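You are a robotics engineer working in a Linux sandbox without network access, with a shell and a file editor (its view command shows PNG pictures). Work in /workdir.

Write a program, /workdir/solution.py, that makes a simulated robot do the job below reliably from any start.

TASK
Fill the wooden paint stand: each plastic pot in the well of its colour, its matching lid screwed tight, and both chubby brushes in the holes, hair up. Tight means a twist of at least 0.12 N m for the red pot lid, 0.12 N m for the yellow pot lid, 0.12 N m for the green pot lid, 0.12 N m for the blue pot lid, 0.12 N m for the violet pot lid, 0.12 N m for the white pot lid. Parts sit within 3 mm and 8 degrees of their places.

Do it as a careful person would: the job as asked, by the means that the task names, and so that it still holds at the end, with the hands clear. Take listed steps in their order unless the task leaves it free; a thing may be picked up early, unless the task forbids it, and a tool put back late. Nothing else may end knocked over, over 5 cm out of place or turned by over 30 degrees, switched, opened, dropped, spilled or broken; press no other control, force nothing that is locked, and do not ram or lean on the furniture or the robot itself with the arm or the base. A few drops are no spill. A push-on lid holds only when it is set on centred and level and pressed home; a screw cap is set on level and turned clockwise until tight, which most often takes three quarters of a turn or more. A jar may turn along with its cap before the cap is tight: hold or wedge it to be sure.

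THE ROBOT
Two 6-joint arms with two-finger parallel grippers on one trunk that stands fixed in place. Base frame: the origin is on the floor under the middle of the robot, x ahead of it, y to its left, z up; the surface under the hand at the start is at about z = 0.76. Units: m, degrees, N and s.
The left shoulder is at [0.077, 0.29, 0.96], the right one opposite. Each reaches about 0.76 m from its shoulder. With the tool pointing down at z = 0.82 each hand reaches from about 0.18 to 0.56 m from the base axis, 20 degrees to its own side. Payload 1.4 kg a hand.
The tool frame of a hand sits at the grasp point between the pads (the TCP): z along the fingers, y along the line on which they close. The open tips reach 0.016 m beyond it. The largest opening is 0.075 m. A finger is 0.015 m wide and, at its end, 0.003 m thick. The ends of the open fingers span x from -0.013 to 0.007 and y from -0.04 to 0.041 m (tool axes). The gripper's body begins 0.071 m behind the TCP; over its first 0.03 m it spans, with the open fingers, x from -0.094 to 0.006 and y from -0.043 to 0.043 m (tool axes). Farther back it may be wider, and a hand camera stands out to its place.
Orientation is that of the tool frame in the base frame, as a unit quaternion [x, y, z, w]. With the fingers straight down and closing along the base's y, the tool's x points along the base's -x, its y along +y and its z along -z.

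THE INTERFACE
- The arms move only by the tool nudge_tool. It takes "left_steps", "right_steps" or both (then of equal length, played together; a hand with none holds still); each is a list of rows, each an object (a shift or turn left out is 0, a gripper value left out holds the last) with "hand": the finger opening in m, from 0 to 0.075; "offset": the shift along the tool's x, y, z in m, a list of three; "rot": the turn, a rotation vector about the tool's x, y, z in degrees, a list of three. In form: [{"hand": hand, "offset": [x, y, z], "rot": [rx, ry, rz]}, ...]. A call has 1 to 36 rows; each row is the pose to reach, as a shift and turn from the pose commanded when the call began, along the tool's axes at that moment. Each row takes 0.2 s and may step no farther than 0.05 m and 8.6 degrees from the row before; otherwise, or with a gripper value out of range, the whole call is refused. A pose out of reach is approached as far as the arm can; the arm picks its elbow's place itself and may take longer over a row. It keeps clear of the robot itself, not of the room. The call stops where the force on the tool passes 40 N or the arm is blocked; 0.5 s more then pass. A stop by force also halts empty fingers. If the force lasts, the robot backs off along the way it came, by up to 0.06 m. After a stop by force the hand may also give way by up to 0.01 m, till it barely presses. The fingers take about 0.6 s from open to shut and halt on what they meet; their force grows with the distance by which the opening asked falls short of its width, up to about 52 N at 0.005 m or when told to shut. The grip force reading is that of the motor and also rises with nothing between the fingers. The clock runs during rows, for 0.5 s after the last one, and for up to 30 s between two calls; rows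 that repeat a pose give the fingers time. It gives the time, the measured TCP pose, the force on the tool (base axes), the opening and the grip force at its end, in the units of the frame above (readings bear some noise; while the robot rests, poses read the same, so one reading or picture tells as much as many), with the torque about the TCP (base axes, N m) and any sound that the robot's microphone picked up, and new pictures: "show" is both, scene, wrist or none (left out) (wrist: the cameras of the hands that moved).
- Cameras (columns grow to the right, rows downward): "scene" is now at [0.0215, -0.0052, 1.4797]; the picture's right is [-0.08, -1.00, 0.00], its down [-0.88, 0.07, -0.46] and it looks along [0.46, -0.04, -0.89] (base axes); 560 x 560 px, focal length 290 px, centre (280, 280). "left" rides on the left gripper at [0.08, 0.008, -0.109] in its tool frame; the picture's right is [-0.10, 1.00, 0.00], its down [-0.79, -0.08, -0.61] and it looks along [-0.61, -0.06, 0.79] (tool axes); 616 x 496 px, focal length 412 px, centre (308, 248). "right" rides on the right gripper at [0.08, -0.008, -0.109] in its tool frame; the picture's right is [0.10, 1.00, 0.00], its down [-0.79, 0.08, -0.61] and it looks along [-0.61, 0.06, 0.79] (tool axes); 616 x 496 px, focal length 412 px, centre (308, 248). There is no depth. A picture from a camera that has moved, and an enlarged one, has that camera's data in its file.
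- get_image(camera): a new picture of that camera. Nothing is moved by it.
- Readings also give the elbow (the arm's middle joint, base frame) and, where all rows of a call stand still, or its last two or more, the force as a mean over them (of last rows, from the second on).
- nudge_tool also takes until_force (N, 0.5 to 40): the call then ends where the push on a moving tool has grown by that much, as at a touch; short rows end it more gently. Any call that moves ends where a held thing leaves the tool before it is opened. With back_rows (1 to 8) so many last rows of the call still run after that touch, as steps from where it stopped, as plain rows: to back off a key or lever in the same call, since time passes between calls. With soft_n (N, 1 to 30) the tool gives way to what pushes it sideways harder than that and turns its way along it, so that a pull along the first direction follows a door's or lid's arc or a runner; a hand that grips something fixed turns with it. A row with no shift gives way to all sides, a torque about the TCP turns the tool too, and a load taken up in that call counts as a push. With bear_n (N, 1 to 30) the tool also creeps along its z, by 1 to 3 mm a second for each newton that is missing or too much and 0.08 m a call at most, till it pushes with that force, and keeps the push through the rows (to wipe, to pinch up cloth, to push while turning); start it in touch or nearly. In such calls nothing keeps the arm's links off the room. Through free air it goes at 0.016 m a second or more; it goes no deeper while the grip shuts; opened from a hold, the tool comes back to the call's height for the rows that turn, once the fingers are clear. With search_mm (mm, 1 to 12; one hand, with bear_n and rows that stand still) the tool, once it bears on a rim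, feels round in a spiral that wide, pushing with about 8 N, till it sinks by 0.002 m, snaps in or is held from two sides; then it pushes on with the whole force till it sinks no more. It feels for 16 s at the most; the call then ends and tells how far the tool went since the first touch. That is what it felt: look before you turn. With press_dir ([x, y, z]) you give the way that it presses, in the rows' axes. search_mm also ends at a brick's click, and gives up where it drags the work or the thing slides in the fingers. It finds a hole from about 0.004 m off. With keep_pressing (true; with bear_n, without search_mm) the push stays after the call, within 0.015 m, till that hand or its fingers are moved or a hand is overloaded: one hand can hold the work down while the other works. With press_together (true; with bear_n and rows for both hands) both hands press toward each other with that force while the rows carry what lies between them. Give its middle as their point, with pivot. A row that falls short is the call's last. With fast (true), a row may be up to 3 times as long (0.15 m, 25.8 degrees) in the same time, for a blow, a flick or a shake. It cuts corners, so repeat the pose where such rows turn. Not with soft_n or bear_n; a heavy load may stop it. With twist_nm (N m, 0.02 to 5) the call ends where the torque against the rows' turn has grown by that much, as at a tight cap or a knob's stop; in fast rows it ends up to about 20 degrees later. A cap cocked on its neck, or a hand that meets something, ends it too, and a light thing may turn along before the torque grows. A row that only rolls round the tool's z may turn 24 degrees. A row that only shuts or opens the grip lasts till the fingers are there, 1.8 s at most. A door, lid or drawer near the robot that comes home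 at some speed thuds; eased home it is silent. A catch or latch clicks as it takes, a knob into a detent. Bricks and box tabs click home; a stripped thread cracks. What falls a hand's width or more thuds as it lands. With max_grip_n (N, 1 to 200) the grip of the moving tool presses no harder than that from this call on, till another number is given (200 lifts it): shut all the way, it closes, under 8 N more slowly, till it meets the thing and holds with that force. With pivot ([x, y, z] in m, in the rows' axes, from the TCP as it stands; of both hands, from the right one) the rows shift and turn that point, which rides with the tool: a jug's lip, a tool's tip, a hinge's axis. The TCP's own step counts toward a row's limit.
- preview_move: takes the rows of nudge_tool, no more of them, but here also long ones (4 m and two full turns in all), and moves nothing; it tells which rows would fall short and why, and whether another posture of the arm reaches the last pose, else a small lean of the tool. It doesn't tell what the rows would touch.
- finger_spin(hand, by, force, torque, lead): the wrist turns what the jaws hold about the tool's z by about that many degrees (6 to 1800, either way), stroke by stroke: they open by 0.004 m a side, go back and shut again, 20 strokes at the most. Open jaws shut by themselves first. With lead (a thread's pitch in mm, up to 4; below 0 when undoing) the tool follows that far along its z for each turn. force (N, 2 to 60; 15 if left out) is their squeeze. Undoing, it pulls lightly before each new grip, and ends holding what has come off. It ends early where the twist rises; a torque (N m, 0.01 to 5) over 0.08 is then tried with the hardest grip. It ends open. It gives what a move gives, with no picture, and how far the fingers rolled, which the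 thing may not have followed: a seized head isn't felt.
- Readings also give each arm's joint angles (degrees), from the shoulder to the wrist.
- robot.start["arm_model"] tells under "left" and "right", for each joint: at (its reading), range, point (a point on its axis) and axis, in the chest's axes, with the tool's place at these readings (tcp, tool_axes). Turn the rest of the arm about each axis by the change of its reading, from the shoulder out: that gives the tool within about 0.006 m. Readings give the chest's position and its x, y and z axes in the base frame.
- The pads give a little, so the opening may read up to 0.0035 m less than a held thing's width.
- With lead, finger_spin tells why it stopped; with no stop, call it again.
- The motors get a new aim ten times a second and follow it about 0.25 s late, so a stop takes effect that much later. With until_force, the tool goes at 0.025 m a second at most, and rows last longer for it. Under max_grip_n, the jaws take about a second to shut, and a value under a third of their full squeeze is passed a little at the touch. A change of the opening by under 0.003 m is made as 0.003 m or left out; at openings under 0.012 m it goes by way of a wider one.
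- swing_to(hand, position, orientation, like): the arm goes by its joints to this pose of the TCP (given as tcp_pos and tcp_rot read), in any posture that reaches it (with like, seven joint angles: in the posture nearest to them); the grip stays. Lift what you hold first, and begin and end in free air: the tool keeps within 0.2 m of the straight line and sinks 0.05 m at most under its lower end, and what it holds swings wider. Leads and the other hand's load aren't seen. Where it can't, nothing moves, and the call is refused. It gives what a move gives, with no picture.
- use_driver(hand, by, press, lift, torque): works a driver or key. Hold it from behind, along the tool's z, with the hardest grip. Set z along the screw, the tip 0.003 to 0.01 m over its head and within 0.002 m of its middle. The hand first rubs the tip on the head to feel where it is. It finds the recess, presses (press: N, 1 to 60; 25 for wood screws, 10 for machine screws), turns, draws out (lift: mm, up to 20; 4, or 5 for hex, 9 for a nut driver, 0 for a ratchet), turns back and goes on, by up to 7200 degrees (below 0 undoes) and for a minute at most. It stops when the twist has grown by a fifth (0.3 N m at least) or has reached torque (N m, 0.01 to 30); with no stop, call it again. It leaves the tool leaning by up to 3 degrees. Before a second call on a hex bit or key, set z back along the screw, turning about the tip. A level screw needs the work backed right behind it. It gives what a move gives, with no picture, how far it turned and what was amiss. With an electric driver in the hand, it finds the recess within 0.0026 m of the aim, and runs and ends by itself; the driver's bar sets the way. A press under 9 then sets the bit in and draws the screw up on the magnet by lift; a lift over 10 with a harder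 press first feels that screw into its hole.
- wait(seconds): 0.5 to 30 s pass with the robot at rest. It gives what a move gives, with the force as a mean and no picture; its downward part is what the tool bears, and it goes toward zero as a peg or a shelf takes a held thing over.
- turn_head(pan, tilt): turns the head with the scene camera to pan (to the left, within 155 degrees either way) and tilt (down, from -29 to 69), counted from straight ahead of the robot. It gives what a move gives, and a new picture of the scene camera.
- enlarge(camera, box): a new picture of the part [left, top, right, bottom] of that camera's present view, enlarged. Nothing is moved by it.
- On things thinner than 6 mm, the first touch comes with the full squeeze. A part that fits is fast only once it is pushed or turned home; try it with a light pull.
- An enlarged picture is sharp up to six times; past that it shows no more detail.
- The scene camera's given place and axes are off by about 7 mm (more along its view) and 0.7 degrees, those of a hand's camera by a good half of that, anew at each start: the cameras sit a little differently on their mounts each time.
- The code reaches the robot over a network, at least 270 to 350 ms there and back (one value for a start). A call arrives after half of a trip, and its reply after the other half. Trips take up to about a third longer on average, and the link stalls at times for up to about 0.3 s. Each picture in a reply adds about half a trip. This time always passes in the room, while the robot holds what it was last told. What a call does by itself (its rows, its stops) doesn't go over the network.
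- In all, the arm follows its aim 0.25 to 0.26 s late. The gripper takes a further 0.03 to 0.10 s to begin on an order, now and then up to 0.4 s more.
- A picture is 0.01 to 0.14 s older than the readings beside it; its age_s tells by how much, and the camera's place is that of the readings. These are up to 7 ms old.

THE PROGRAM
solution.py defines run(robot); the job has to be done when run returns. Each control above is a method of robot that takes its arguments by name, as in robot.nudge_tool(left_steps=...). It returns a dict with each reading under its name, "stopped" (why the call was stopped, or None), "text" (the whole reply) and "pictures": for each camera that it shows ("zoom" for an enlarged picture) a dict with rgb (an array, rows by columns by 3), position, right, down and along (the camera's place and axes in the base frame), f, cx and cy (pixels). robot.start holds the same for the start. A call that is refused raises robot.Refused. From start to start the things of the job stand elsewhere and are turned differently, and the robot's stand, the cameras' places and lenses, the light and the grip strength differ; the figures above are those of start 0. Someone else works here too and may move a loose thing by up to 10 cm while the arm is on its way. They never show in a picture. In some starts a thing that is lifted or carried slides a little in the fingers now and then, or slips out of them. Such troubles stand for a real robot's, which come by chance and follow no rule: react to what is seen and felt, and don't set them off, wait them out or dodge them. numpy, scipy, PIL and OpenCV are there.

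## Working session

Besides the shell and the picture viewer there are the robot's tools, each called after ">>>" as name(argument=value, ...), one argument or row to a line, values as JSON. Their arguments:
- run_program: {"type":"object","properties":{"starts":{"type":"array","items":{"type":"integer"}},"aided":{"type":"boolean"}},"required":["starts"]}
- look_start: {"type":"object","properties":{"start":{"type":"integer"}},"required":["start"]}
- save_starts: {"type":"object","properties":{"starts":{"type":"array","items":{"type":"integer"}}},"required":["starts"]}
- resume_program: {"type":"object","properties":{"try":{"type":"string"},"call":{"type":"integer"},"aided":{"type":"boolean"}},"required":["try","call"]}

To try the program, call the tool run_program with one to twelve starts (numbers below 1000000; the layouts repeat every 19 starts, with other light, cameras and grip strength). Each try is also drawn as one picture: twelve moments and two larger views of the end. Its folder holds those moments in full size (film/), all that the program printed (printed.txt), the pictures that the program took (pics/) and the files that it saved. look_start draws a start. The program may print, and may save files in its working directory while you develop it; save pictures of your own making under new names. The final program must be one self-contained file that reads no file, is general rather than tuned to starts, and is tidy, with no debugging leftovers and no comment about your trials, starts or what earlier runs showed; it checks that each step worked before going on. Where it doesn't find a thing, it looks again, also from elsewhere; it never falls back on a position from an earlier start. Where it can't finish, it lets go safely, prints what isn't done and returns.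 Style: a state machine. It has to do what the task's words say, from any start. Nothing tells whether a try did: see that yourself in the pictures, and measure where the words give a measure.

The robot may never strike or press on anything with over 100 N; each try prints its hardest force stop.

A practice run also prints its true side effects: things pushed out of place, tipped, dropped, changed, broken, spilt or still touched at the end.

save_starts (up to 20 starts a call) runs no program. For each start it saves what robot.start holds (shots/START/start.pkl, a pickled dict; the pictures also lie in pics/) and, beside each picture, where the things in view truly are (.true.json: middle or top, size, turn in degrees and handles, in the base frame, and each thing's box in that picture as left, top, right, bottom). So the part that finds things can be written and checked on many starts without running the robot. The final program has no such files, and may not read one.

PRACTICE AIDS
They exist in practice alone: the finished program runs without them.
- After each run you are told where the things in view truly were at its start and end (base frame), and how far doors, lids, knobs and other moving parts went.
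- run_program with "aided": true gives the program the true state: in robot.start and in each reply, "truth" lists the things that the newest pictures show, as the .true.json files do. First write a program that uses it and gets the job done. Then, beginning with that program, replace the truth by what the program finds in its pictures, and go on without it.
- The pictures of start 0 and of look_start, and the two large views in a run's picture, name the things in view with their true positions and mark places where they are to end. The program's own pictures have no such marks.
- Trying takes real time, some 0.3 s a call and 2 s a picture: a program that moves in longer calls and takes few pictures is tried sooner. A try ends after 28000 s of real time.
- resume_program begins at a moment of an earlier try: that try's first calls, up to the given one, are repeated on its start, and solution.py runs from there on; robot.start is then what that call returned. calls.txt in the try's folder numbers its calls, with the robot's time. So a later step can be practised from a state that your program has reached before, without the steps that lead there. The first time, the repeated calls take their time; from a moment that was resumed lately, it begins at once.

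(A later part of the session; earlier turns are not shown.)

```bash
cd /workdir && cat geo.py plan.py
```

```text
from collections import Counter
from itertools import combinations, product

import cv2
import numpy as np
from numpy.lib.stride_tricks import sliding_window_view
from scipy.ndimage import maximum_filter
from scipy.optimize import least_squares
from scipy.spatial import ConvexHull
from scipy.spatial.transform import Rotation

# ---------------------------------------------------------------- geometry

X, Y, Z = np.eye(3)
DOWN = np.diag([-1.0, 1.0, -1.0])


def norm(v):
    return np.linalg.norm(v, axis=-1)


def unit(v):
    return v / np.maximum(norm(v), 1e-12)[..., None]


def angle(a, b):
    return np.degrees(np.arccos(np.clip((unit(a) * unit(b)).sum(-1), -1, 1)))


def ramp(x, zero, one):
    return np.clip((x - zero) / (one - zero), 0, 1)


def turn(vector):
    """Rotation matrix, or a stack of them, for a rotation vector."""
    vector = np.asarray(vector, float)
    return Rotation.from_rotvec(vector.reshape(-1, 3)).as_matrix().reshape(vector.shape + (3,))


def pose(rotation=np.eye(3), position=(0, 0, 0)):
    rotation, position = np.asarray(rotation), np.asarray(position)
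    T = np.zeros(np.broadcast_shapes(rotation.shape[:-2], position.shape[:-1]) + (4, 4))
    T[..., :3, :3], T[..., :3, 3], T[..., 3, 3] = rotation, position, 1
    return T


def shift(position):
    return pose(position=position)


def spin(degrees, axis=Z):
    return pose(turn(np.radians(degrees)[..., None] * axis))


def inv(T):
    return np.linalg.inv(T)


def apply(T, points):
    """Points moved by a pose, or by each of a stack of poses."""
    points = np.asarray(points)
    moved = np.atleast_2d(points) @ np.swapaxes(T[..., :3, :3], -1, -2) + T[..., None, :3, 3]
    return moved if points.ndim > 1 else moved[..., 0, :]


def twist(x):
    """Pose for a shift and a rotation vector."""
    return pose(turn(x[..., 3:6]), x[..., :3])


def untwist(T):
    return np.concatenate([T[..., :3, 3], Rotation.from_matrix(T[..., :3, :3]).as_rotvec()], -1)


def along(axis, position):
    """A pose at a position whose z is the given axis."""
    axis = unit(np.asarray(axis, float))
    y = unit(np.cross(axis, np.where(np.abs(axis[..., :1]) < 0.9, X, Y)))
    return pose(np.stack([np.cross(y, axis), y, axis], -1), position)


def aligned(T, goal):
    """The goal, spun about its z so as to differ least from T."""
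    R = goal[:3, :3].T @ T[:3, :3]
    return goal @ spin(np.degrees(np.arctan2(R[1, 0] - R[0, 1], R[0, 0] + R[1, 1])))


def line(A, B, step):
    """Poses on the straight way from A to B, at most a step apart."""
    way = untwist(inv(A) @ B)
    count = int(max(norm(way[:3]) / step, np.degrees(norm(way[3:])) / min(7, 500 * step))) + 1
    return A @ twist(np.linspace(0, 1, count + 1)[1:, None] * way)


def box(low, high):
    return np.array(list(product(*zip(low, high))))


def circle(radius, height=0.0, count=48):
    a = np.arange(count) * 2 * np.pi / count
    return np.stack([radius * np.cos(a), radius * np.sin(a), height + 0 * a], -1)


def directions(tilts, step):
    """Axes at these tilts from upright, about a step in degrees apart."""
    return np.vstack([circle(np.sin(tilt), np.cos(tilt), max(1, round(360 / step * np.sin(tilt)))) for tilt in np.radians(tilts)])


# ---------------------------------------------------------------- arm model

SHOULDER_OUT, UPPER_ARM, FOREARM, WRIST = 0.02, 0.264, 0.2523, 0.0739
FOREARM_BEND = np.radians(13.76)
WRIST_TO_TCP = np.array([0.044, 0, 0.1664])
JOINT_LOW = np.radians([-130, -80, 28, -87, -81, -117])
JOINT_HIGH = np.radians([130, 115, 170, 87, 81, 117])


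def links(q):
    """Elbow, wrist and tool for joint angles, seen from the arm's root."""
    yaw = turn(q[..., :1] * Z)
    pitches = np.cumsum(q[..., 1:4], -1) - [0, FOREARM_BEND, 0]
    upper, fore, hand = (yaw @ turn(pitches[..., i, None] * Y) for i in range(3))
    elbow = SHOULDER_OUT * yaw[..., 0] + UPPER_ARM * upper[..., 2]
    wrist = elbow + FOREARM * fore[..., 2]
    tool = hand @ turn(q[..., 4:5] * X) @ turn(q[..., 5:] * Z)
    return elbow, wrist, pose(tool, wrist + WRIST * hand[..., 2] + tool @ WRIST_TO_TCP)


def joint_angles(T):
    """Joint angles for a tool pose seen from the arm's root; the elbow is up."""
    centre = T[..., :3, 3] - T[..., :3, :3] @ WRIST_TO_TCP
    yaw = np.arctan2(centre[..., 1], centre[..., 0])
    R = turn(-yaw[..., None] * Z) @ T[..., :3, :3]
    pitch = np.arctan2(R[..., 0, 2], R[..., 2, 2]) % (2 * np.pi)
    side = -np.arcsin(np.clip(R[..., 1, 2], -1, 1))
    roll = np.arctan2(R[..., 1, 0], R[..., 1, 1])
    out = norm(centre[..., :2]) - SHOULDER_OUT - WRIST * np.sin(pitch)
    up = centre[..., 2] - WRIST * np.cos(pitch)
    bend = np.arccos(np.clip((out**2 + up**2 - UPPER_ARM**2 - FOREARM**2) / (2 * UPPER_ARM * FOREARM), -1, 1))
    lift = np.arctan2(out, up) - np.arctan2(FOREARM * np.sin(bend), UPPER_ARM + FOREARM * np.cos(bend))
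    elbow = bend + FOREARM_BEND
    return np.stack([yaw, lift, elbow, pitch - lift - elbow, side, roll], -1)


class ArmModel:
    """Where the tool truly is for a reading: root, joint, sag and camera-mount errors, learnt from pictures."""

    MEAN = np.r_[np.zeros(12), np.radians([0.03, 0.05, 0.4, 0.4]), np.zeros(6)]
    SPREAD = np.r_[[0.01] * 3, np.radians([1, 1, 1, 0.7, 1.2, 1.5, 2.5, 2.5, 2.5]),
                   np.radians([0.05, 0.15, 0.3, 0.4]), [0.004] * 3, np.radians([0.35] * 3)]

    def __init__(self, root, mount):
        self.root, self.nominal_mount = shift(root), mount
        self.errors = self.MEAN

    @property
    def mount(self):
        return self.nominal_mount @ twist(self.errors[16:])

    def bend(self, q):
        """How far the joints truly stand from their readings."""
        elbow, wrist, tool = links(q)
        hand = apply(tool, [-0.04, 0, -0.11])
        radial = turn(q[..., :1] * Z)[..., 0]
        e, w, h = ((p * radial).sum(-1) for p in (elbow, wrist, hand))
        sideways = -np.cross(radial, hand)[..., 2] * np.cos(q[..., 1:4].sum(-1))
        load = [0 * e, 11 * e + 13 * w + 11 * h, 13 * (w - e) + 11 * (h - e), 11 * (h - w), 7 * sideways, 0 * e]
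        return self.errors[6:12] + np.stack(load, -1) * np.r_[0, self.errors[12:16], 0]

    def joints_read(self, read):
        return joint_angles(inv(self.root) @ read)

    def read(self, q):
        return self.root @ links(q)[2]

    def true(self, q):
        return self.root @ twist(self.errors[:6]) @ links(q + self.bend(q))[2]

    def joints(self, true):
        """The joint readings at which the tool has this true pose."""
        q = joint_angles(inv(self.root @ twist(self.errors[:6])) @ true)
        return q - self.bend(q - self.errors[6:12])

    def margin(self, true):
        """Degrees to the nearest joint limit, leaving the sag aside."""
        q = joint_angles(inv(self.root @ twist(self.errors[:6])) @ true) - self.errors[6:12]
        return np.degrees(np.minimum(q - JOINT_LOW, JOINT_HIGH - q).min(-1))

    def learn(self, q, cameras):
        """Fits the errors to true camera poses at joint readings; gives the worst miss in metres."""
        weight = 1 / np.r_[[0.0006] * 3, np.radians([0.12] * 3)]

        def misses(errors):
            self.errors = errors
            return untwist(self.nominal_mount @ inv(cameras) @ self.true(q) @ self.mount @ inv(self.nominal_mount))

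        def misfit(errors):
            return np.r_[(misses(errors) * weight).ravel(), (errors - self.MEAN) / self.SPREAD]

        best = least_squares(misfit, self.errors, x_scale=self.SPREAD, loss='soft_l1', f_scale=3, max_nfev=10).x
        return norm(misses(best)[:, :3]).max()
from geo import *

# ---------------------------------------------------------------- the things, in the frame that the stand sets

TABLE, BOARD, ON_RESTS, STAND_TOP = 0.76, 0.768, 0.784, 0.788
STAND_HALF = np.array([0.075, 0.125])
WELLS = {'red': (0.045, 0.087), 'green': (0.045, 0.022), 'violet': (0.045, -0.043),
         'yellow': (-0.026, 0.087), 'blue': (-0.026, 0.022), 'white': (-0.026, -0.043)}
HOLES = [(0.04, -0.1), (-0.03, -0.1)]
WELL_DEPTH, HOLE_DEPTH = 0.013, 0.022

# Radius and ends along the axis, which points to the mouth, the lid's top or the hair. A jar is a pot with its lid.
SIZES = {'pot': (0.018, -0.019, 0.019), 'lid': (0.0185, -0.006, 0.006),
         'jar': (0.0185, -0.019, 0.021), 'brush': (0.006, -0.078, 0.078)}
FERRULE = 0.041


class Thing:
    def __init__(self, kind, colour, place):
        self.kind, self.colour, self.pose = kind, colour, place

    def __str__(self):
        return f'{self.colour} {self.kind}'

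    @property
    def radius(self):
        return SIZES[self.kind][0]

    @property
    def opening(self):
        """How wide the fingers open for it."""
        return 2 * self.radius + 0.016

    @property
    def mark(self):
        """The point by which it is spotted."""
        return apply(self.pose, FERRULE * Z * (self.kind == 'brush'))

    def outline(self):
        """Points on its surface, in its own frame."""
        radius, low, high = SIZES[self.kind]
        return np.vstack([circle(radius, z, 8) for z in np.linspace(low, high, int((high - low) / 0.015) + 2)])

    def bottom(self):
        return apply(self.pose, self.outline())[:, 2].min()

    def distance(self, points):
        radius, low, high = SIZES[self.kind]
        p = apply(inv(self.pose), points)
        return np.maximum(norm(p[..., :2]) - radius, np.abs(p[..., 2] - (low + high) / 2) - (high - low) / 2)


class Solid:
    """A convex obstacle given by its corners."""

    def __init__(self, corners):
        self.corners = corners
        self.planes = np.unique(ConvexHull(corners).equations.round(6), axis=0)

    def distance(self, points):
        return (points @ self.planes[:, :3].T + self.planes[:, 3]).max(-1)


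def hand_parts(opening):
    """Corners of the convex parts of a hand in its tool frame, the fingers first."""
    def section(side, z, back, thickness):
        return [(x, side * (opening / 2 + y), z) for x in (back, 0.006) for y in (0, thickness)]

    levels = [(0.016, -0.006, 0.003), (-0.02, -0.041, 0.009), (-0.071, -0.097, 0.028)]
    fingers = [np.array(section(side, *a) + section(side, *b)) for a, b in zip(levels, levels[1:]) for side in (1, -1)]
    return fingers + [box((-0.097, -0.045, -0.105), (0.008, 0.045, -0.071)),
                      box((-0.08, -0.036, -0.21), (-0.008, 0.036, -0.105)),
                      box((0.008, -0.014, -0.125), (0.07, 0.014, -0.1)),
                      box((0.07, -0.022, -0.136), (0.104, 0.022, -0.1))]


def filled(corners, step):
    """Points on and in a convex part."""
    return np.vstack([np.linspace(a, b, int(norm(a - b) / step) + 2) for a, b in combinations(corners, 2)])


def hand_outline(opening):
    """Points on and in a hand, in its tool frame."""
    points = np.vstack([filled(part, 0.014) for part in hand_parts(opening)])
    corners = np.vstack(hand_parts(opening))
    return np.vstack([corners, points[np.unique(np.round(points / 0.014), axis=0, return_index=True)[1]]])


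def clearance(tools, outline, obstacles, floor=TABLE, enough=0.02):
    """For each tool pose, how far the outline stays from the floor and the obstacles."""
    gap = np.minimum((tools[:, 2, :3] @ outline.T).min(1) + tools[:, 2, 3] - floor, enough)
    free = np.flatnonzero(gap > 0)
    points = apply(tools[free], outline).reshape(-1, 3)
    owner = np.repeat(free, len(outline))
    hulls = [o.corners if isinstance(o, Solid) else apply(o.pose, o.outline()) for o in obstacles]
    low = points[:, 2] < max([hull[:, 2].max() for hull in hulls], default=0) + enough
    points, owner = points[low], owner[low]
    for obstacle, hull in zip(obstacles, hulls):
        near = ((points > hull.min(0) - enough) & (points < hull.max(0) + enough)).all(1)
        np.minimum.at(gap, owner[near], obstacle.distance(points[near]))
    return gap


# ---------------------------------------------------------------- grasps

APPROACH = 0.06
SPINS = spin(np.arange(0, 360, 10.0))


def make_grasps(kind, places):
    """Tool poses in a thing's frame, up to a spin about its axis, and their merits.

    They lean every way from the axis, at places given as (height on the axis, distance ahead of the TCP, merit).
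    """
    tools, merits = [], []
    palm = [Solid(part) for part in hand_parts(0)[4:]]
    outline = Thing(kind, None, None).outline()
    for lean, (height, ahead, merit) in product(np.arange(-180, 180, 7.5), places):
        tool = pose(DOWN, height * Z) @ spin(lean, Y) @ shift(-ahead * Z)
        if min(part.distance(apply(inv(tool), outline)).min() for part in palm) > 0.008:
            tools.append(tool)
            merits.append(merit - 0.3 * abs(np.sin(np.radians(lean))) * (kind != 'brush'))
    return np.array(tools), np.array(merits)


GRASPS = {
    'pot': make_grasps('pot', [(-0.008, 0.008, -0.1), (-0.002, 0.008, 0)]),
    'lid': make_grasps('lid', [(h, 0.01, -30 * abs(h - 0.002)) for h in (-0.002, 0, 0.002, 0.004)]),
    'jar': make_grasps('jar', [(-0.008, 0.008, -0.1), (0.015, 0.009, 0)]),
    'brush': make_grasps('brush', [(h, a, -20 * abs(a - 0.006) - 5 * abs(h))
                                   for h in (-0.04, -0.02, 0, 0.042) for a in (0.006, 0.012)]),
}


def rate(model, tools, opening, obstacles, floor=TABLE, lift=0.03):
    """Merit of working at each tool pose: room at the joints and around the hand; -inf where there is none."""
    shape, tools = tools.shape[:-2], tools.reshape(-1, 4, 4)
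    merits = np.full(len(tools), -np.inf)
    keep = np.flatnonzero(model.margin(tools) > 2)
    back = tools[keep] @ shift(-APPROACH * Z)
    margin = np.min([model.margin(T) for T in (tools[keep], back, shift(lift * Z) @ tools[keep])], 0)
    keep, back, margin = keep[margin > 2], back[margin > 2], margin[margin > 2]
    outline = hand_outline(opening)
    gap = clearance(tools[keep], outline, [], floor)
    keep, back, margin = keep[gap > 0], back[gap > 0], margin[gap > 0]
    tips = outline[:, 2] > 0.008
    gap = np.min([clearance(T, outline[~tips], obstacles, floor) for T in (tools[keep], back)], 0)
    tip_gap = clearance(tools[keep], outline[tips], obstacles, floor - 0.002)
    merit = ramp(margin, 0, 12) + ramp(gap, 0, 0.008) + 0.5 * ramp(tip_gap, 0, 0.004)
    merits[keep] = np.where((gap > 0.002) & (tip_gap > 0.001), merit, -np.inf)
    return merits.reshape(shape)
```

```bash
cd /workdir && cat hand.py
```

```text
from plan import *

# ---------------------------------------------------------------- arms

STROKE_STEP = 6.0
WRIST_FROM_TOOL = np.array([-0.044, 0, -0.24])


class Trouble(Exception):
    """A step did not work."""


def camera_pose(picture):
    axes = np.array([picture['right'], picture['down'], picture['along']]).T
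    return pose(Rotation.from_matrix(axes).as_matrix(), picture['position'])


class Arm:
    """One arm, moved in true poses of its tool."""

    def __init__(self, robot, side, readings):
        self.robot, self.side, self.readings = robot, side, readings
        self.sign = 1 if side == 'left' else -1
        self.command = self.read
        self.model = ArmModel([0.06, 0.3 * self.sign, 0.96], inv(self.read) @ camera_pose(robot.start['pictures'][side]))
        self.rest = joint_angles(pose(DOWN, [0.27, 0, 0.04])) + np.radians([72 * self.sign, 0, 0, 0, 0, 0])
        self.lag = np.zeros(6)
        self.load = self.grip = None

    @property
    def read(self):
        return pose(Rotation.from_quat(self.readings[self.side + '_tcp_rot']).as_matrix(), self.readings[self.side + '_tcp_pos'])

    @property
    def joints(self):
        return self.model.joints_read(self.read)

    @property
    def tool(self):
        return self.model.true(self.joints)

    @property
    def aim(self):
        return self.model.true(self.model.joints_read(self.command))

    @property
    def camera(self):
        return self.tool @ self.model.mount

    @property
    def opening(self):
        return self.readings[self.side + '_grip_width']

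    @property
    def torque(self):
        return np.dot(self.readings[self.side + '_moment'], self.read[:3, 2])

    @property
    def load_pose(self):
        return self.tool @ self.grip

    def outline(self):
        """Points on the hand and its load, in the tool frame."""
        load = [apply(self.grip, self.load.outline())] if self.load else []
        return np.vstack([hand_outline(self.opening), *load])

    def parts(self):
        """Corners of the convex parts of the hand and the arm."""
        joints = [*apply(self.model.root, [0 * Z, *links(self.joints)[:2]]), apply(self.tool, WRIST_FROM_TOOL + 0.04 * Z)]
        ball = 0.048 * directions([0, 60, 120, 180], 60)
        return [apply(self.tool, part) for part in hand_parts(self.opening)] + [np.r_[a + ball, b + ball] for a, b in zip(joints, joints[1:])]

    def nudge(self, rows, **options):
        reply = self.robot.nudge_tool(**{self.side + '_steps': rows}, **options)
        self.readings.update(reply)
        if reply['stopped'] or 'commanded pose is now' in reply['text']:
            self.command = self.read
        return reply

    def follow(self, path, **options):
        """Goes through true poses, a row for each; tells why it was stopped, if it was."""
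        aims = [self.command]
        for aim in self.model.read(np.clip(self.model.joints(path), JOINT_LOW, JOINT_HIGH)):
            aims.extend(line(aims[-1], aim, 0.04))
        for first in range(1, len(aims), 24):
            part = np.array(aims[first:first + 24])
            ways, self.command = untwist(inv(self.command) @ part), part[-1]
            rows = [{'offset': way[:3].tolist(), 'rot': np.degrees(way[3:]).tolist()} for way in ways]
            stopped = self.nudge(rows, **options)['stopped']
            if stopped:
                return stopped

    def go(self, path):
        stopped = self.follow(path)
        if stopped:
            raise Trouble(f'the {self.side} arm {stopped}')

    def move(self, goal, step=0.015):
        self.go(line(self.aim, goal, step))

    def glide(self, goal, stage=0.01):
        """Goes straight to a pose in short stages, aiming off by as much as the joints have been lagging."""
        way = line(self.tool, goal, stage / 2)
        for part in np.array_split(way, (len(way) + 1) // 2):
            lag = self.model.joints_read(self.command) - self.joints
            self.lag = 0.7 * lag + 0.3 * self.lag
            self.go(self.model.true(self.model.joints(part) + self.lag))

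    def press(self, depth):
        """Aims lower by a depth, slowly; the soft joints turn that into about 0.3 N a millimetre."""
        self.move(shift(-depth * Z) @ self.aim, 0.0025)

    def travel(self, goal, obstacles, must=False):
        """Goes to a pose by the lowest way that clears the obstacles, or by the best one if it must."""
        outline, start = self.outline(), self.aim

        def reached(poses):
            return np.clip(self.model.joints(poses), JOINT_LOW, JOINT_HIGH)

        def way(height):
            def raised(T):
                return shift(np.maximum(0, height - apply(T, outline)[..., 2].min(-1))[..., None] * Z) @ T

            a, b = reached(raised(start)), reached(raised(goal))
            across = self.model.true(np.linspace(a, b, int(np.degrees(np.abs(b - a).max()) / 4) + 2))
            return self.model.true(reached(np.vstack([line(start, raised(start), 0.02), raised(across),
                                                      line(raised(goal), goal, 0.02)])))

        ends = clearance(np.array([start, goal]), outline, obstacles)
        wanted = min(0.012, ends.min() - 0.001)
        short = norm(goal[:3, 3] - start[:3, 3]) < 0.08
        tried = []
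        for height in [TABLE] * int(short) + [0.825, 0.86, 0.9, 0.94, 0.98]:
            path = way(height)
            tried.append((clearance(path, outline, obstacles).min(), path))
            if tried[-1][0] >= wanted:
                break
        gap, path = max(tried, key=lambda entry: entry[0])
        if gap < min(0, ends[0]) - 0.004 and not must:
            raise Trouble(f'the {self.side} arm finds no free way')
        self.go(path)

    def stroke(self, place, grasp, obstacles):
        """The longest run of clockwise spins of a place through which the hand can keep a grasp."""
        spins = spin(-np.arange(0, 720, STROKE_STEP))
        tools = place @ spins @ grasp
        barred = (self.model.margin(tools) < 5) | (clearance(tools, hand_outline(0.053), obstacles) < 0.004)
        runs = np.split(spins, np.flatnonzero(barred))
        return max((run[1:] for run in runs), key=len)

    def park(self, obstacles):
        if np.abs(self.joints - self.rest).max() > 0.1:
            self.travel(self.model.true(self.rest), obstacles, True)

    def settle(self):
        self.readings.update(self.robot.wait(seconds=0.5))

    def set_opening(self, opening):
        self.nudge([{'hand': opening}] * 2)

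    def fits(self, thing):
        return 0.72 * 2 * thing.radius - 0.001 < self.opening < 2 * thing.radius + 0.002

    def check_grip(self, thing):
        if not self.fits(thing):
            raise Trouble(f'the {self.side} hand does not hold the {thing}')

    def shut_on(self, thing):
        """Grips a thing, which the pads centre and square up between them."""
        self.set_opening(0)
        self.check_grip(thing)
        seen = inv(self.tool) @ thing.pose
        self.load, self.grip = thing, along(seen[:3, 2] * [1, 0, 1], seen[:3, 3] * [1, 0, 1])

    def release(self):
        """Opens the hand and draws it back."""
        thing, self.load = self.load, None
        thing.pose = self.load_pose
        self.withdraw(thing.opening)

    def withdraw(self, opening):
        self.set_opening(opening)
        self.move(self.aim @ shift(-APPROACH * Z), 0.01)
```

```bash
cd /workdir && cat see.py
```

```text
from hand import *

# ---------------------------------------------------------------- pictures

HUES = {'red': (358, 13, 24), 'green': (136, 30, 46), 'blue': (223, 10, 17), 'violet': (265, 15, 25)}


class View:
    """A picture with its camera's true pose."""

    def __init__(self, picture, camera, in_front=()):
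        self.rgb = picture['rgb'].astype(np.float32) / 255
        self.camera, self.focal = camera, picture['f']
        self.centre = np.array([picture['cx'], picture['cy']]) - 0.5
        self.hsv = cv2.split(cv2.cvtColor(cv2.GaussianBlur(self.rgb, (0, 0), 0.8), cv2.COLOR_RGB2HSV))
        self.maps = {}
        self.open = np.zeros(self.rgb.shape[:2], np.float32)
        self.open[2:-2, 2:-2] = 1
        for corners in in_front:
            cv2.fillConvexPoly(self.open, cv2.convexHull(self.pixels(corners).round().astype(np.int32)), 0)

    @property
    def eye(self):
        return self.camera[:3, 3]

    def pixels(self, points):
        p = apply(inv(self.camera), points)
        return p[..., :2] / np.maximum(p[..., 2:], 0.005) * self.focal + self.centre

    def rays(self, pixels):
        flat = (pixels - self.centre) / self.focal
        return np.concatenate([flat, np.ones_like(flat[..., :1])], -1) @ self.camera[:3, :3].T

    def scale(self, point):
        """Pixels to a metre at a point."""
        return self.focal / max(apply(inv(self.camera), point)[2], 0.02)

    def at_height(self, points, height):
        """The points, moved along their lines of sight to a height."""
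        return self.eye + (points - self.eye) * ((height - self.eye[2]) / (points[..., 2] - self.eye[2]))[..., None]

    def sample(self, image, pixels):
        pixels = pixels.astype(np.float32)
        return cv2.remap(image, pixels[..., 0], pixels[..., 1], cv2.INTER_LINEAR)

    def like(self, paint):
        """For each pixel, 0 to 1: how much it looks like a paint, or like two joined by |, mostly the first."""
        if paint not in self.maps:
            hue, saturation, value = self.hsv

            def near(middle, inner, outer):
                return ramp(np.abs((hue - middle + 180) % 360 - 180), outer, inner)

            if '|' in paint:
                mostly, partly = paint.split('|')
                found = np.maximum(self.like(mostly), 0.8 * self.like(partly))
            elif paint == 'white':
                found = ramp(saturation - 0.15 * near(196, 14, 24), 0.32, 0.17) * ramp(value, 0.18, 0.3)
            elif paint == 'metal':
                found = ramp(saturation, 0.34, 0.22) * ramp(value, 0.1, 0.18)
            elif paint == 'yellow':
                found = near(51, 11, 17) * ramp(saturation, 0.55, 0.68) * ramp(value, 0.15, 0.25)
            elif paint == 'wood':
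                found = near(35, 12, 20) * ramp(saturation, 0.18, 0.26) * ramp(saturation, 0.72, 0.62) * ramp(value, 0.1, 0.2)
            elif paint == 'table':
                found = near(196, 8, 14) * ramp(saturation, 0.5, 0.7)
            else:
                found = near(*HUES[paint]) * ramp(saturation, 0.25, 0.42) * ramp(value, 0.04, 0.09)
            self.maps[paint] = found.astype(np.float32)
        return self.maps[paint]


class Camera:
    def __init__(self, robot, name):
        self.robot, self.name, self.first = robot, name, robot.start['pictures'][name]

    def shows(self, place, in_front, points):
        """For each point, 0 to 1: whether a picture from a pose would show it."""
        view = View(self.first, place, in_front)
        return view.sample(view.open, view.pixels(points).reshape(-1, points.shape[-2], 2)).reshape(points.shape[:-1])

    def view(self, place, around=None, in_front=()):
        """A new picture from this true pose, enlarged around some points if any are given."""
        if around is None:
            return View(self.robot.get_image(camera=self.name)['pictures'][self.name], place, in_front)
        pixels, size = View(self.first, place).pixels(around), np.array(self.first['rgb'].shape[1::-1])
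        half = np.clip(np.ptp(pixels, axis=0) / size, 0.15, 1).max() * size / 2
        middle = np.clip((pixels.min(0) + pixels.max(0)) / 2, half, size - half)
        frame = np.r_[middle - half, middle + half].round().astype(int).tolist()
        return View(self.robot.enlarge(camera=self.name, box=frame)['pictures']['zoom'], place, in_front)


def contrast(a, b, clear=0.06):
    """0 to 1: how clearly two colours differ."""
    step = norm(a - b) / (norm(a + b) / 2 + 0.2)
    return step**2 / (step**2 + clear**2)


# ---------------------------------------------------------------- what things look like


class StandLooks:
    """The top of the stand: coloured rings and dark holes in wood. Face 0 is the background."""

    SPAN = 0.3
    MIDDLES = np.array([(*place, 0) for place in (*WELLS.values(), *HOLES)])
    RADII = np.array([0.025] * len(WELLS) + [0.00675] * len(HOLES))
    FACES = np.r_[2 + np.arange(len(WELLS)), 0, 0]
    paints = [None, 'wood', *WELLS]

    def faces_met(self, eye, rays):
        gaps = norm((eye - rays * eye[2] / rays[..., 2:])[..., None, :] - self.MIDDLES) - self.RADII
        return np.where(gaps.min(-1) < 0, self.FACES[gaps.argmin(-1)], 1)

    def contour(self, eye):
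        rims = [circle(radius) + middle for radius, middle in zip(self.RADII, self.MIDDLES)]
        return np.vstack(rims), np.tile(np.cross(Z, circle(1)), (len(rims), 1))


class RoundLooks:
    """Stacked cylinders as (low, high, radius in mm, paint), each with a side and an end face. Face 0 is the background."""

    SPAN = 0.018

    def __init__(self, parts):
        self.low, self.high, self.radius = np.array([part[:3] for part in parts]).T / 1000
        self.paints = [None, *(part[3] for part in parts for _ in range(2))]

    def cast(self, eye, rays):
        """How far along each ray the thing is met, and the face there."""
        o, d = eye[..., None, :], rays[..., None, :]
        a, b = (d[..., :2] ** 2).sum(-1) + 1e-15, (o[..., :2] * d[..., :2]).sum(-1)
        square = b * b - a * ((o[..., :2] ** 2).sum(-1) - self.radius**2)
        root = np.sqrt(np.maximum(square, 0))
        to_low, to_high = ((z - o[..., 2]) / (d[..., 2] + 1e-15) for z in (self.low, self.high))
        side, end = (-b - root) / a, np.minimum(to_low, to_high)
        met = np.maximum(side, end)
        met = np.where((square > 0) & (met < np.minimum((root - b) / a, np.maximum(to_low, to_high))), met, np.inf)
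        part, met = met.argmin(-1), met.min(-1)
        at_end = np.take_along_axis(end > side, part[..., None], -1)[..., 0]
        return met, np.where(np.isfinite(met), 1 + 2 * part + at_end, 0)

    def faces_met(self, eye, rays):
        return self.cast(eye, rays)[1]

    def contour(self, eye):
        """Points and directions of the rims and flanks that can be seen."""
        points, directions = [], []
        for low, high, radius in zip(self.low, self.high, self.radius):
            for z in sorted({round(low, 4), round(high, 4)}):
                points.append(circle(radius, z, int(radius / 0.0003)))
                directions.append(unit(np.cross(Z, points[-1])))
            for sign in (1, -1):
                a = np.arctan2(eye[1], eye[0]) + sign * np.arccos(radius / max(radius, norm(eye[:2])))
                points.append(radius * np.array([np.cos(a), np.sin(a), 0]) + np.arange(low + 0.0008, high, 0.0015)[:, None] * Z)
                directions.append(0 * points[-1] + Z)
        points, directions = np.vstack(points), np.vstack(directions)
        seen = self.cast(eye, points - eye)[0] > 1 - 0.0006 / norm(eye)
        return points[seen], directions[seen]


def looks_of(thing):
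    colour = thing.colour
    label = [] if colour == 'white' else [(-14.3, 4.6, 17.91, f'{colour}|white')]
    body = [(-19, -17.3, 16.4, 'white'), (-17.3, 6.8, 17.9, 'white'), *label]
    return RoundLooks({
        'pot': body + [(6.8, 17.3, 15.9, 'white'), (17.29, 17.31, 14.3, colour)],
        'jar': body + [(6.8, 9.2, 15.9, 'white'), (9.2, 20.7, 18.15, colour)],
        'lid': [(-6, 5.6, 18.1, colour)],
        'brush': [(-78, -76.5, 5, 'wood'), (-76.5, 28, 5.9, 'wood'), (28, 53.5, 5.5, 'metal'), (53.5, 68, 5.2, 'wood')],
    }[thing.kind])


# ---------------------------------------------------------------- fitting looks to pictures


def spread(shifts, degrees):
    return np.r_[np.broadcast_to(shifts, 3), np.radians(np.broadcast_to(degrees, 3))]


def find_edges(view, looks, place, reach, grain):
    """Contour points, the edges found across them, their normals, merits and weights; the reach counts in grains."""
    eye = apply(inv(place), view.eye)
    points, directions = looks.contour(eye)
    pixels = view.pixels(apply(place, points))
    normals = unit(view.pixels(apply(place, points + 1e-4 * directions)) - pixels)[:, ::-1] * [1, -1]

    def across(image, offsets):
        return view.sample(image, pixels[:, None] + grain * normals[:, None] * offsets[..., None])

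    before, after = (looks.faces_met(eye, view.rays(pixels + k * grain * normals) @ place[:3, :3]) for k in (-1.5, 1.5))
    keep = (before != after) & (across(view.open, np.array([-4, 0, 4])).min(1) > 0.9)
    points, pixels, normals, before, after = (a[keep] for a in (points, pixels, normals, before, after))
    if not keep.any():
        return points, pixels, normals, np.zeros(0), np.zeros(0)
    steps, each = np.arange(-reach - 2, reach + 2.5), np.arange(len(points))
    likes = np.array([across(view.like(paint or looks.paints[1]), steps) for paint in looks.paints])
    first, second = likes[before, each], likes[after, each]
    first, second = (np.where(face[:, None] > 0, 0.2 + 0.8 * own, 1 - 0.6 * other)
                     for face, own, other in ((before, first, second), (after, second, first)))
    colours = across(view.rgb, steps)
    merit = first[:, :-4] * second[:, 4:] * contrast(colours[:, 3:-1], colours[:, 1:-3])
    weight = np.array([0.3 if looks.paints[a] == looks.paints[b] else 1 for a, b in zip(before, after)])
    best = (merit * (1 - 0.4 * (steps[2:-2] / (reach + 1)) ** 2)).argmax(1)
    offset, fine = steps[2:-2][best], np.arange(-2, 2.1, 0.5)
    for _ in range(2):
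        slope = (np.diff(across(view.rgb, offset[:, None] + fine), axis=1) ** 2).sum(2) + 1e-9
        offset = offset + slope @ (fine[1:] - 0.25) / slope.sum(1)
    return points, pixels + grain * normals * offset[:, None], normals, merit[each, best], weight


def fit(views, looks, guess, leeway, axes=np.eye(3), reach=0.003):
    """Moves a pose onto the edges in some views, with a leeway along and about the given axes.

    Each view may show the thing a little larger or smaller, and those after the first also a little shifted.
    Gives the pose, the share of the contour that lies on edges and the number of points that do.
    """
    centre, frame = guess[:3, 3], pose(axes, guess[:3, 3])
    scales = [view.scale(centre) for view in views]
    grains = [max(1, 0.00022 * scale) for scale in scales]
    sights = [along(centre - view.eye, centre)[:3, :3] for view in views]
    for i, view in enumerate(views):
        leeway = np.r_[leeway, [0.001 if i else 1e-6] * 2, norm(centre - view.eye) * (0.6 / scales[i] + 0.00005) / looks.SPAN]
    x, nudges = np.zeros(len(leeway)), 1e-6 * np.eye(len(leeway) + 1, len(leeway), -1)

    def placed(x):
        return frame @ twist(x) @ inv(frame) @ guess

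    def shown(x, i):
        return shift(x[..., 6 + 3 * i:9 + 3 * i] @ sights[i].T) @ placed(x)

    for steps in np.geomspace(np.clip(reach * scales[0] / grains[0], 3, 18), 2, 5).round():
        found = [find_edges(view, looks, shown(x, i), steps, grains[i]) for i, view in enumerate(views)]
        merits, shares = (np.concatenate([edges[k] for edges in found]) for k in (3, 4))
        for _ in range(3):
            misses = np.hstack([((views[i].pixels(apply(shown(x + nudges, i), points)) - edges) * normals).sum(-1) / grains[i]
                                for i, (points, edges, normals, *_) in enumerate(found)])
            slopes = (misses[1:] - misses[0]) * 1e6
            weights = shares * merits / (1 + (misses[0] / (steps / 3)) ** 2) / (steps / 2) ** 2
            x = x - np.linalg.solve(slopes * weights @ slopes.T + np.diag(leeway**-2.0), slopes @ (weights * misses[0]) + x / leeway**2)
    support = shares * ramp(merits, 0.05, 0.3) * ramp(np.abs(misses[0]), 2.2, 0.8)
    owner = np.concatenate([np.full(len(edges[0]), i) for i, edges in enumerate(found)])
    return placed(x), np.mean([support[owner == i].sum() / max(shares[owner == i].sum(), 24) for i in range(len(views))]), support.sum()


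def match_round(view, looks, centre, axes, span):
    """For each axis: the best pose within a span across the line of sight, and how well its paints agree."""
    cell, half = 0.0016, 20
    count = int(span / cell)
    steps = np.arange(-half - count, half + count + 1) * cell
    grid = apply(along(centre - view.eye, centre), np.stack(np.meshgrid(steps, steps, [0]), -1)[:, :, 0])
    middle, inner = slice(count, len(steps) - count), slice(half, len(steps) - half)
    places = along(axes, centre)
    met = looks.faces_met(apply(inv(places), view.eye)[:, None, None], (grid[middle, middle] - view.eye) @ places[:, None, :3, :3])
    pixels = view.pixels(grid)
    seen = view.sample(view.open, pixels)

    def total(regions, image):
        windows = sliding_window_view(image, met.shape[1:]).reshape(-1, met[0].size)
        return regions.reshape(len(axes), -1).astype(np.float32) @ windows.T

    paints = sorted(set(looks.paints[1:]))
    likes = [view.sample(view.like(paint), pixels) * seen for paint in paints]
    regions = [np.array([own == paint for own in looks.paints])[met] for paint in paints]
    areas = np.array([total(region, seen) for region in regions]) + 1e-3
    shares = np.array([total(region, like) for region, like in zip(regions, likes)]) / areas
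    around = maximum_filter(met > 0, (1, 5, 5)) & (met == 0)
    spill = total(around, np.max([like * (0.4 if paint == 'white' and len(paints) > 1 else 1)
                                  for paint, like in zip(paints, likes) if '|' not in paint], 0)) / (total(around, seen) + 1e-3)
    shown = areas.sum(0) / (met > 0).sum((1, 2))[:, None]
    colours = view.sample(view.rgb, pixels)
    steps = np.maximum(*(contrast(np.roll(colours, 1, k), np.roll(colours, -1, k), 0.1) for k in (0, 1)))
    border = maximum_filter(met > 0, (1, 3, 3)) & maximum_filter(met == 0, (1, 3, 3))
    edges = total(border, steps * seen) / (total(border, seen) + 1e-3)
    painted = (shares * areas**0.7).sum(0) / (areas**0.7).sum(0) - 0.4 * spill
    merits = painted * (0.3 + 0.7 * ramp(edges, 0.1, 0.8)) * ramp(shown, 0.2, 0.6)
    return along(axes, grid[inner, inner].reshape(-1, 3)[merits.argmax(1)]), merits.max(1)


def match_brush(view, places):
    """For each pose: how well a wooden handle with a metal ferrule stands out there."""
    spine = apply(places, np.r_[-0.075, np.linspace(-0.072, 0.024, 13), np.linspace(0.032, 0.05, 4)][:, None] * Z)
    side = unit(np.cross(places[:, None, :3, 2], spine - view.eye))
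    side[:, 0] = places[:, :3, 2]

    def at(image, offset):
        return view.sample(image, view.pixels(spine + offset * side))

    flanks = [contrast(at(view.rgb, 0.003 * sign), at(view.rgb, 0.008 * sign)) for sign in (1, -1)]
    flanks[0][:, 0] = 1
    seen = at(view.open, 0)
    handle, ferrule = (((at(view.like(paint), 0) * np.minimum(*flanks) - 0.3) * seen)[:, part].sum(1) / np.maximum(seen[:, part].sum(1), least)
                       for paint, part, least in (('wood', slice(14), 5), ('metal', slice(14, 18), 2)))
    return np.sqrt(np.maximum((handle + 0.3) * (ferrule + 0.3), 0))


def agreement(view, thing, places):
    """For each pose: how well the thing's paints agree with a view."""
    if thing.kind == 'brush':
        return match_brush(view, places)
    return np.hstack([match_round(view, looks_of(thing), place[:3, 3], place[None, :3, 2], 0.002)[1] for place in places])


def best_fit(views, thing, places, merits, odds, leeway, axes=np.eye(3), count=4):
    """Fits the most promising of some poses; gives the best pose and its merit.

    A pose ranks higher the more of the pictures it explains and the better its odds are.
    """
    radius, low, high = SIZES[thing.kind]

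    def rank(places, merits, views):
        slants = np.radians([angle(places[..., :3, 2], view.eye - places[..., :3, 3]) for view in views])
        return (merits + odds(places) - 0.2) * (np.pi * radius * np.abs(np.cos(slants)) + 2 * (high - low) * np.sin(slants)).mean(0) ** 0.5

    found, ranks = [], rank(places, merits, views[:1])
    while len(found) < count and ranks.max() > 0:
        guess = places[ranks.argmax()]
        ranks[(angle(places[:, :3, 2], guess[:3, 2]) < 12) & (norm(places[:, :3, 3] - guess[:3, 3]) < 0.005)] = 0
        if len(views) > 1:
            depths = np.linspace(-0.015, 0.015, 11)
            deeper = shift(depths[:, None] * unit(guess[:3, 3] - views[0].eye)) @ guess
            guess = deeper[(agreement(views[1], thing, deeper) - 5 * np.abs(depths)).argmax()]
        place, support, _ = fit(views, looks_of(thing), guess, leeway, axes)
        found.append((place, (support + np.mean([agreement(view, thing, place[None]) for view in views])) / 2))
    return max(found, key=lambda entry: rank(*entry, views), default=(None, 0))


# ---------------------------------------------------------------- finding things


def spot_stand(view, near, span, yaws):
    """The stand's rough pose, by its rings, within a span of a pose."""
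    cell = 0.003
    steps = np.arange(-span - 0.12, span + 0.12, cell)
    grid = np.stack(np.meshgrid(steps, steps, [0], indexing='ij'), -1)[:, :, 0]
    pixels = view.pixels(apply(near, grid))
    radii = norm(np.stack(np.mgrid[-11:12, -11:12], -1)) * cell
    ring, around = ((np.abs(radii - r) < 0.0035).astype(np.float32) for r in (0.0215, 0.03))
    rings = [cv2.filter2D(view.sample(view.like(colour), pixels), -1, ring / ring.sum() - around / around.sum()) for colour in WELLS]
    votes = np.array([sum(np.roll(found, -np.round(middle[:2] / cell).astype(int), (0, 1))
                          for found, middle in zip(rings, apply(spin(float(yaw)), StandLooks.MIDDLES))) for yaw in yaws])
    k, i, j = np.unravel_index(votes.argmax(), votes.shape)
    return near @ shift(grid[i, j]) @ spin(float(yaws[k]))


def find_stand(view, near, span, tilt=0.7):
    """The stand's pose as a view shows it: close to a pose or else within a span of it; None if it is not seen."""
    for wide in (False, True):
        place = spot_stand(view, near, span, range(-24, 25, 4)) if wide else near
        for reach in (0.004, 0.002):
            place, support, count = fit([view], StandLooks(), place, spread(0.01, [tilt, tilt, 2 * tilt]), reach=reach)
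        if support > 0.6 and count > 40:
            return place


def seeds(view, thing, low, high):
    """Where the thing may be in a level rectangle: the middles of patches of its colour, or of its ferrule."""
    paint, width, count = ('metal', 0.012, 20) if thing.kind == 'brush' else (thing.colour, 0.03, 5)
    cell = 0.002
    grid = np.stack(np.meshgrid(np.arange(low[0], high[0], cell), np.arange(low[1], high[1], cell), [0.785]), -1)[:, :, 0]
    pixels = view.pixels(grid)
    found = view.sample(view.like(paint) * view.open, pixels)
    strength = np.subtract(*(cv2.GaussianBlur(found, (0, 0), k * width / cell) for k in (0.3, 0.9)))
    peaks = (strength == maximum_filter(strength, int(1.2 * width / cell))) & (strength > 0.08)
    return grid[peaks][np.argsort(-strength[peaks])[:count]]


def resting(view, thing, places, floor):
    """Poses, moved along the line of sight till the thing rests on a floor."""
    depth = places[..., 2, 3] - apply(places, thing.outline())[..., 2].min(-1)
    return pose(places[..., :3, :3], view.at_height(places[..., :3, 3], floor + depth))


def askew(places):
    """Degrees from standing or lying."""
    return np.abs((angle(places[..., :3, 2], Z) + 45) % 90 - 45)


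def floor_under(view, thing, place, stand):
    """The height of what a thing rests on: the stand, a wooden board, rests on that or, also if it leans, the table."""
    if (np.abs(apply(inv(stand), place[:3, 3])[:2]) < STAND_HALF).all():
        return STAND_TOP
    pixels = view.pixels(circle(0.03, BOARD) + place[:3, 3] * [1, 1, 0])
    wood, table = (view.sample(view.like(paint), pixels[None]).sum() for paint in ('wood', 'table'))
    if wood < max(table, 8) or askew(place) > 9:
        return TABLE
    return ON_RESTS - thing.radius if thing.kind == 'brush' else BOARD


def find_on(views, thing, points, floor, known=None):
    """The pose and merit of a thing that rests on a floor near some points of the first view, or as it is known to."""
    view = views[0]
    if thing.kind == 'brush':
        nudges = shift(np.array([(0, y, z - FERRULE) for y in (-0.002, 0, 0.002) for z in (-0.004, 0, 0.004)]))
        lying = spin(np.arange(0, 360, 2.0)[:, None]) @ spin(90.0, Y) @ nudges
        places = (shift(view.at_height(np.array(points), floor + thing.radius))[:, None, None] @ lying).reshape(-1, 4, 4)
        merits, turns = match_brush(view, places), [1.5, 1.5, 10]
    else:
        axes = directions([0, 14, 27], 14) if thing.kind == 'lid' else directions([0, 20, 90, 160, 180], 15)
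        places, merits = match_round(view, looks_of(thing), view.at_height(points[0], floor + SIZES[thing.kind][2]), axes, 0.02)
        places, turns = resting(view, thing, places, floor), 9

    def odds(places):
        changed = 0 if known is None else ramp(angle(places[..., :3, 2], known[:3, 2]), 10, 40) + ramp(norm((places - known)[..., :3, 3]), 0.004, 0.016)
        return -0.05 * ramp(askew(places), 5, 12) - 0.1 * (places[..., 2, 2] < -0.5) - 0.05 * changed

    if known is not None:
        places, merits = np.r_[[known], places], np.r_[2, merits]
    return best_fit(views, thing, places, merits, odds, spread([0.005, 0.005, 0.002 * len(views) ** 2], turns), count=5)


def seat(view, thing, place, floor):
    """A pose from a single view, made to rest on a floor, and upright if it nearly is."""
    flat = angle(place[:3, 2], Z) < 7
    place = resting(view, thing, along(Z, place[:3, 3]) if flat else place, floor)
    return fit([view], looks_of(thing), place, spread([0.02, 0.02, 0.0015], 0.1 if flat else [2, 2, 5]), reach=0.0015)[0]


def find_at(view, thing, seed, stand, known=None):
    """The pose and merit of a thing that rests near a point of a view from above."""
    place, merit = find_on([view], thing, [seed], floor_under(view, thing, shift(seed), stand), known)
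    if place is None:
        return None, 0
    floor = floor_under(view, thing, place, stand)
    return seat(view, thing, place, floor), merit * ramp(abs(Thing(thing.kind, None, place).bottom() - floor), 0.03, 0.012)


def find_again(views, thing):
    """The pose and merit of a thing that should rest about where it was."""
    points = [thing.mark]
    if thing.kind == 'brush':
        points += list(seeds(views[0], thing, thing.mark - 0.035, thing.mark + 0.035)[:4])
    return find_on(views, thing, points, thing.bottom(), thing.pose)


def find_near(views, thing, guess, leeway, hand):
    """The pose and merit of a thing that is held close to a pose; it may have turned between the pads of a hand."""
    axes, pads = hand[:3, :3], hand @ shift(0.01 * Z)
    if thing.kind == 'brush':
        slides = np.array([a * axes[:, 1] + b * np.cross(axes[:, 1], guess[:3, 2]) + c * guess[:3, 2] for a, b, c in product(
            np.linspace(-1, 1, 5) * leeway[1], np.linspace(-0.005, 0.005, 5), np.linspace(-0.016, 0.016, 9))])
        places = (shift(slides)[:, None] @ pads @ spin(np.arange(-24, 25, 1.5), Y) @ inv(pads) @ guess).reshape(-1, 4, 4)
        merits = np.mean([match_brush(view, places) for view in views], 0)
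    else:
        turned = pads @ spin(np.arange(-24, 25, 3.0), Y) @ inv(pads) @ guess
        places, merits = match_round(views[0], looks_of(thing), guess[:3, 3], turned[:, :3, 2], 0.01)

    def odds(places):
        return -0.005 * angle(places[..., :3, 2], guess[:3, 2]) - 4 * norm(places[..., :3, 3] - guess[:3, 3])

    return best_fit(views, thing, np.r_[[guess], places], np.r_[2, merits], odds, leeway, axes, count=3)


def find_home(view, thing, home):
    """The pose and merit of a thing that should stand in its place in the stand, where it can only lean."""
    foot = home @ shift((SIZES[thing.kind][1] + 0.01) * Z)
    places = shift(foot[:3, 3]) @ along(directions([0, 2, 4], 2), np.zeros(3)) @ inv(foot) @ home
    place = places[agreement(view, thing, places).argmax()]
    place, support, _ = fit([view], looks_of(thing), place, spread([0.002, 0.002, 0.001], 3), reach=0.002)
    return place, (support + agreement(view, thing, place[None])[0]) / 2
```

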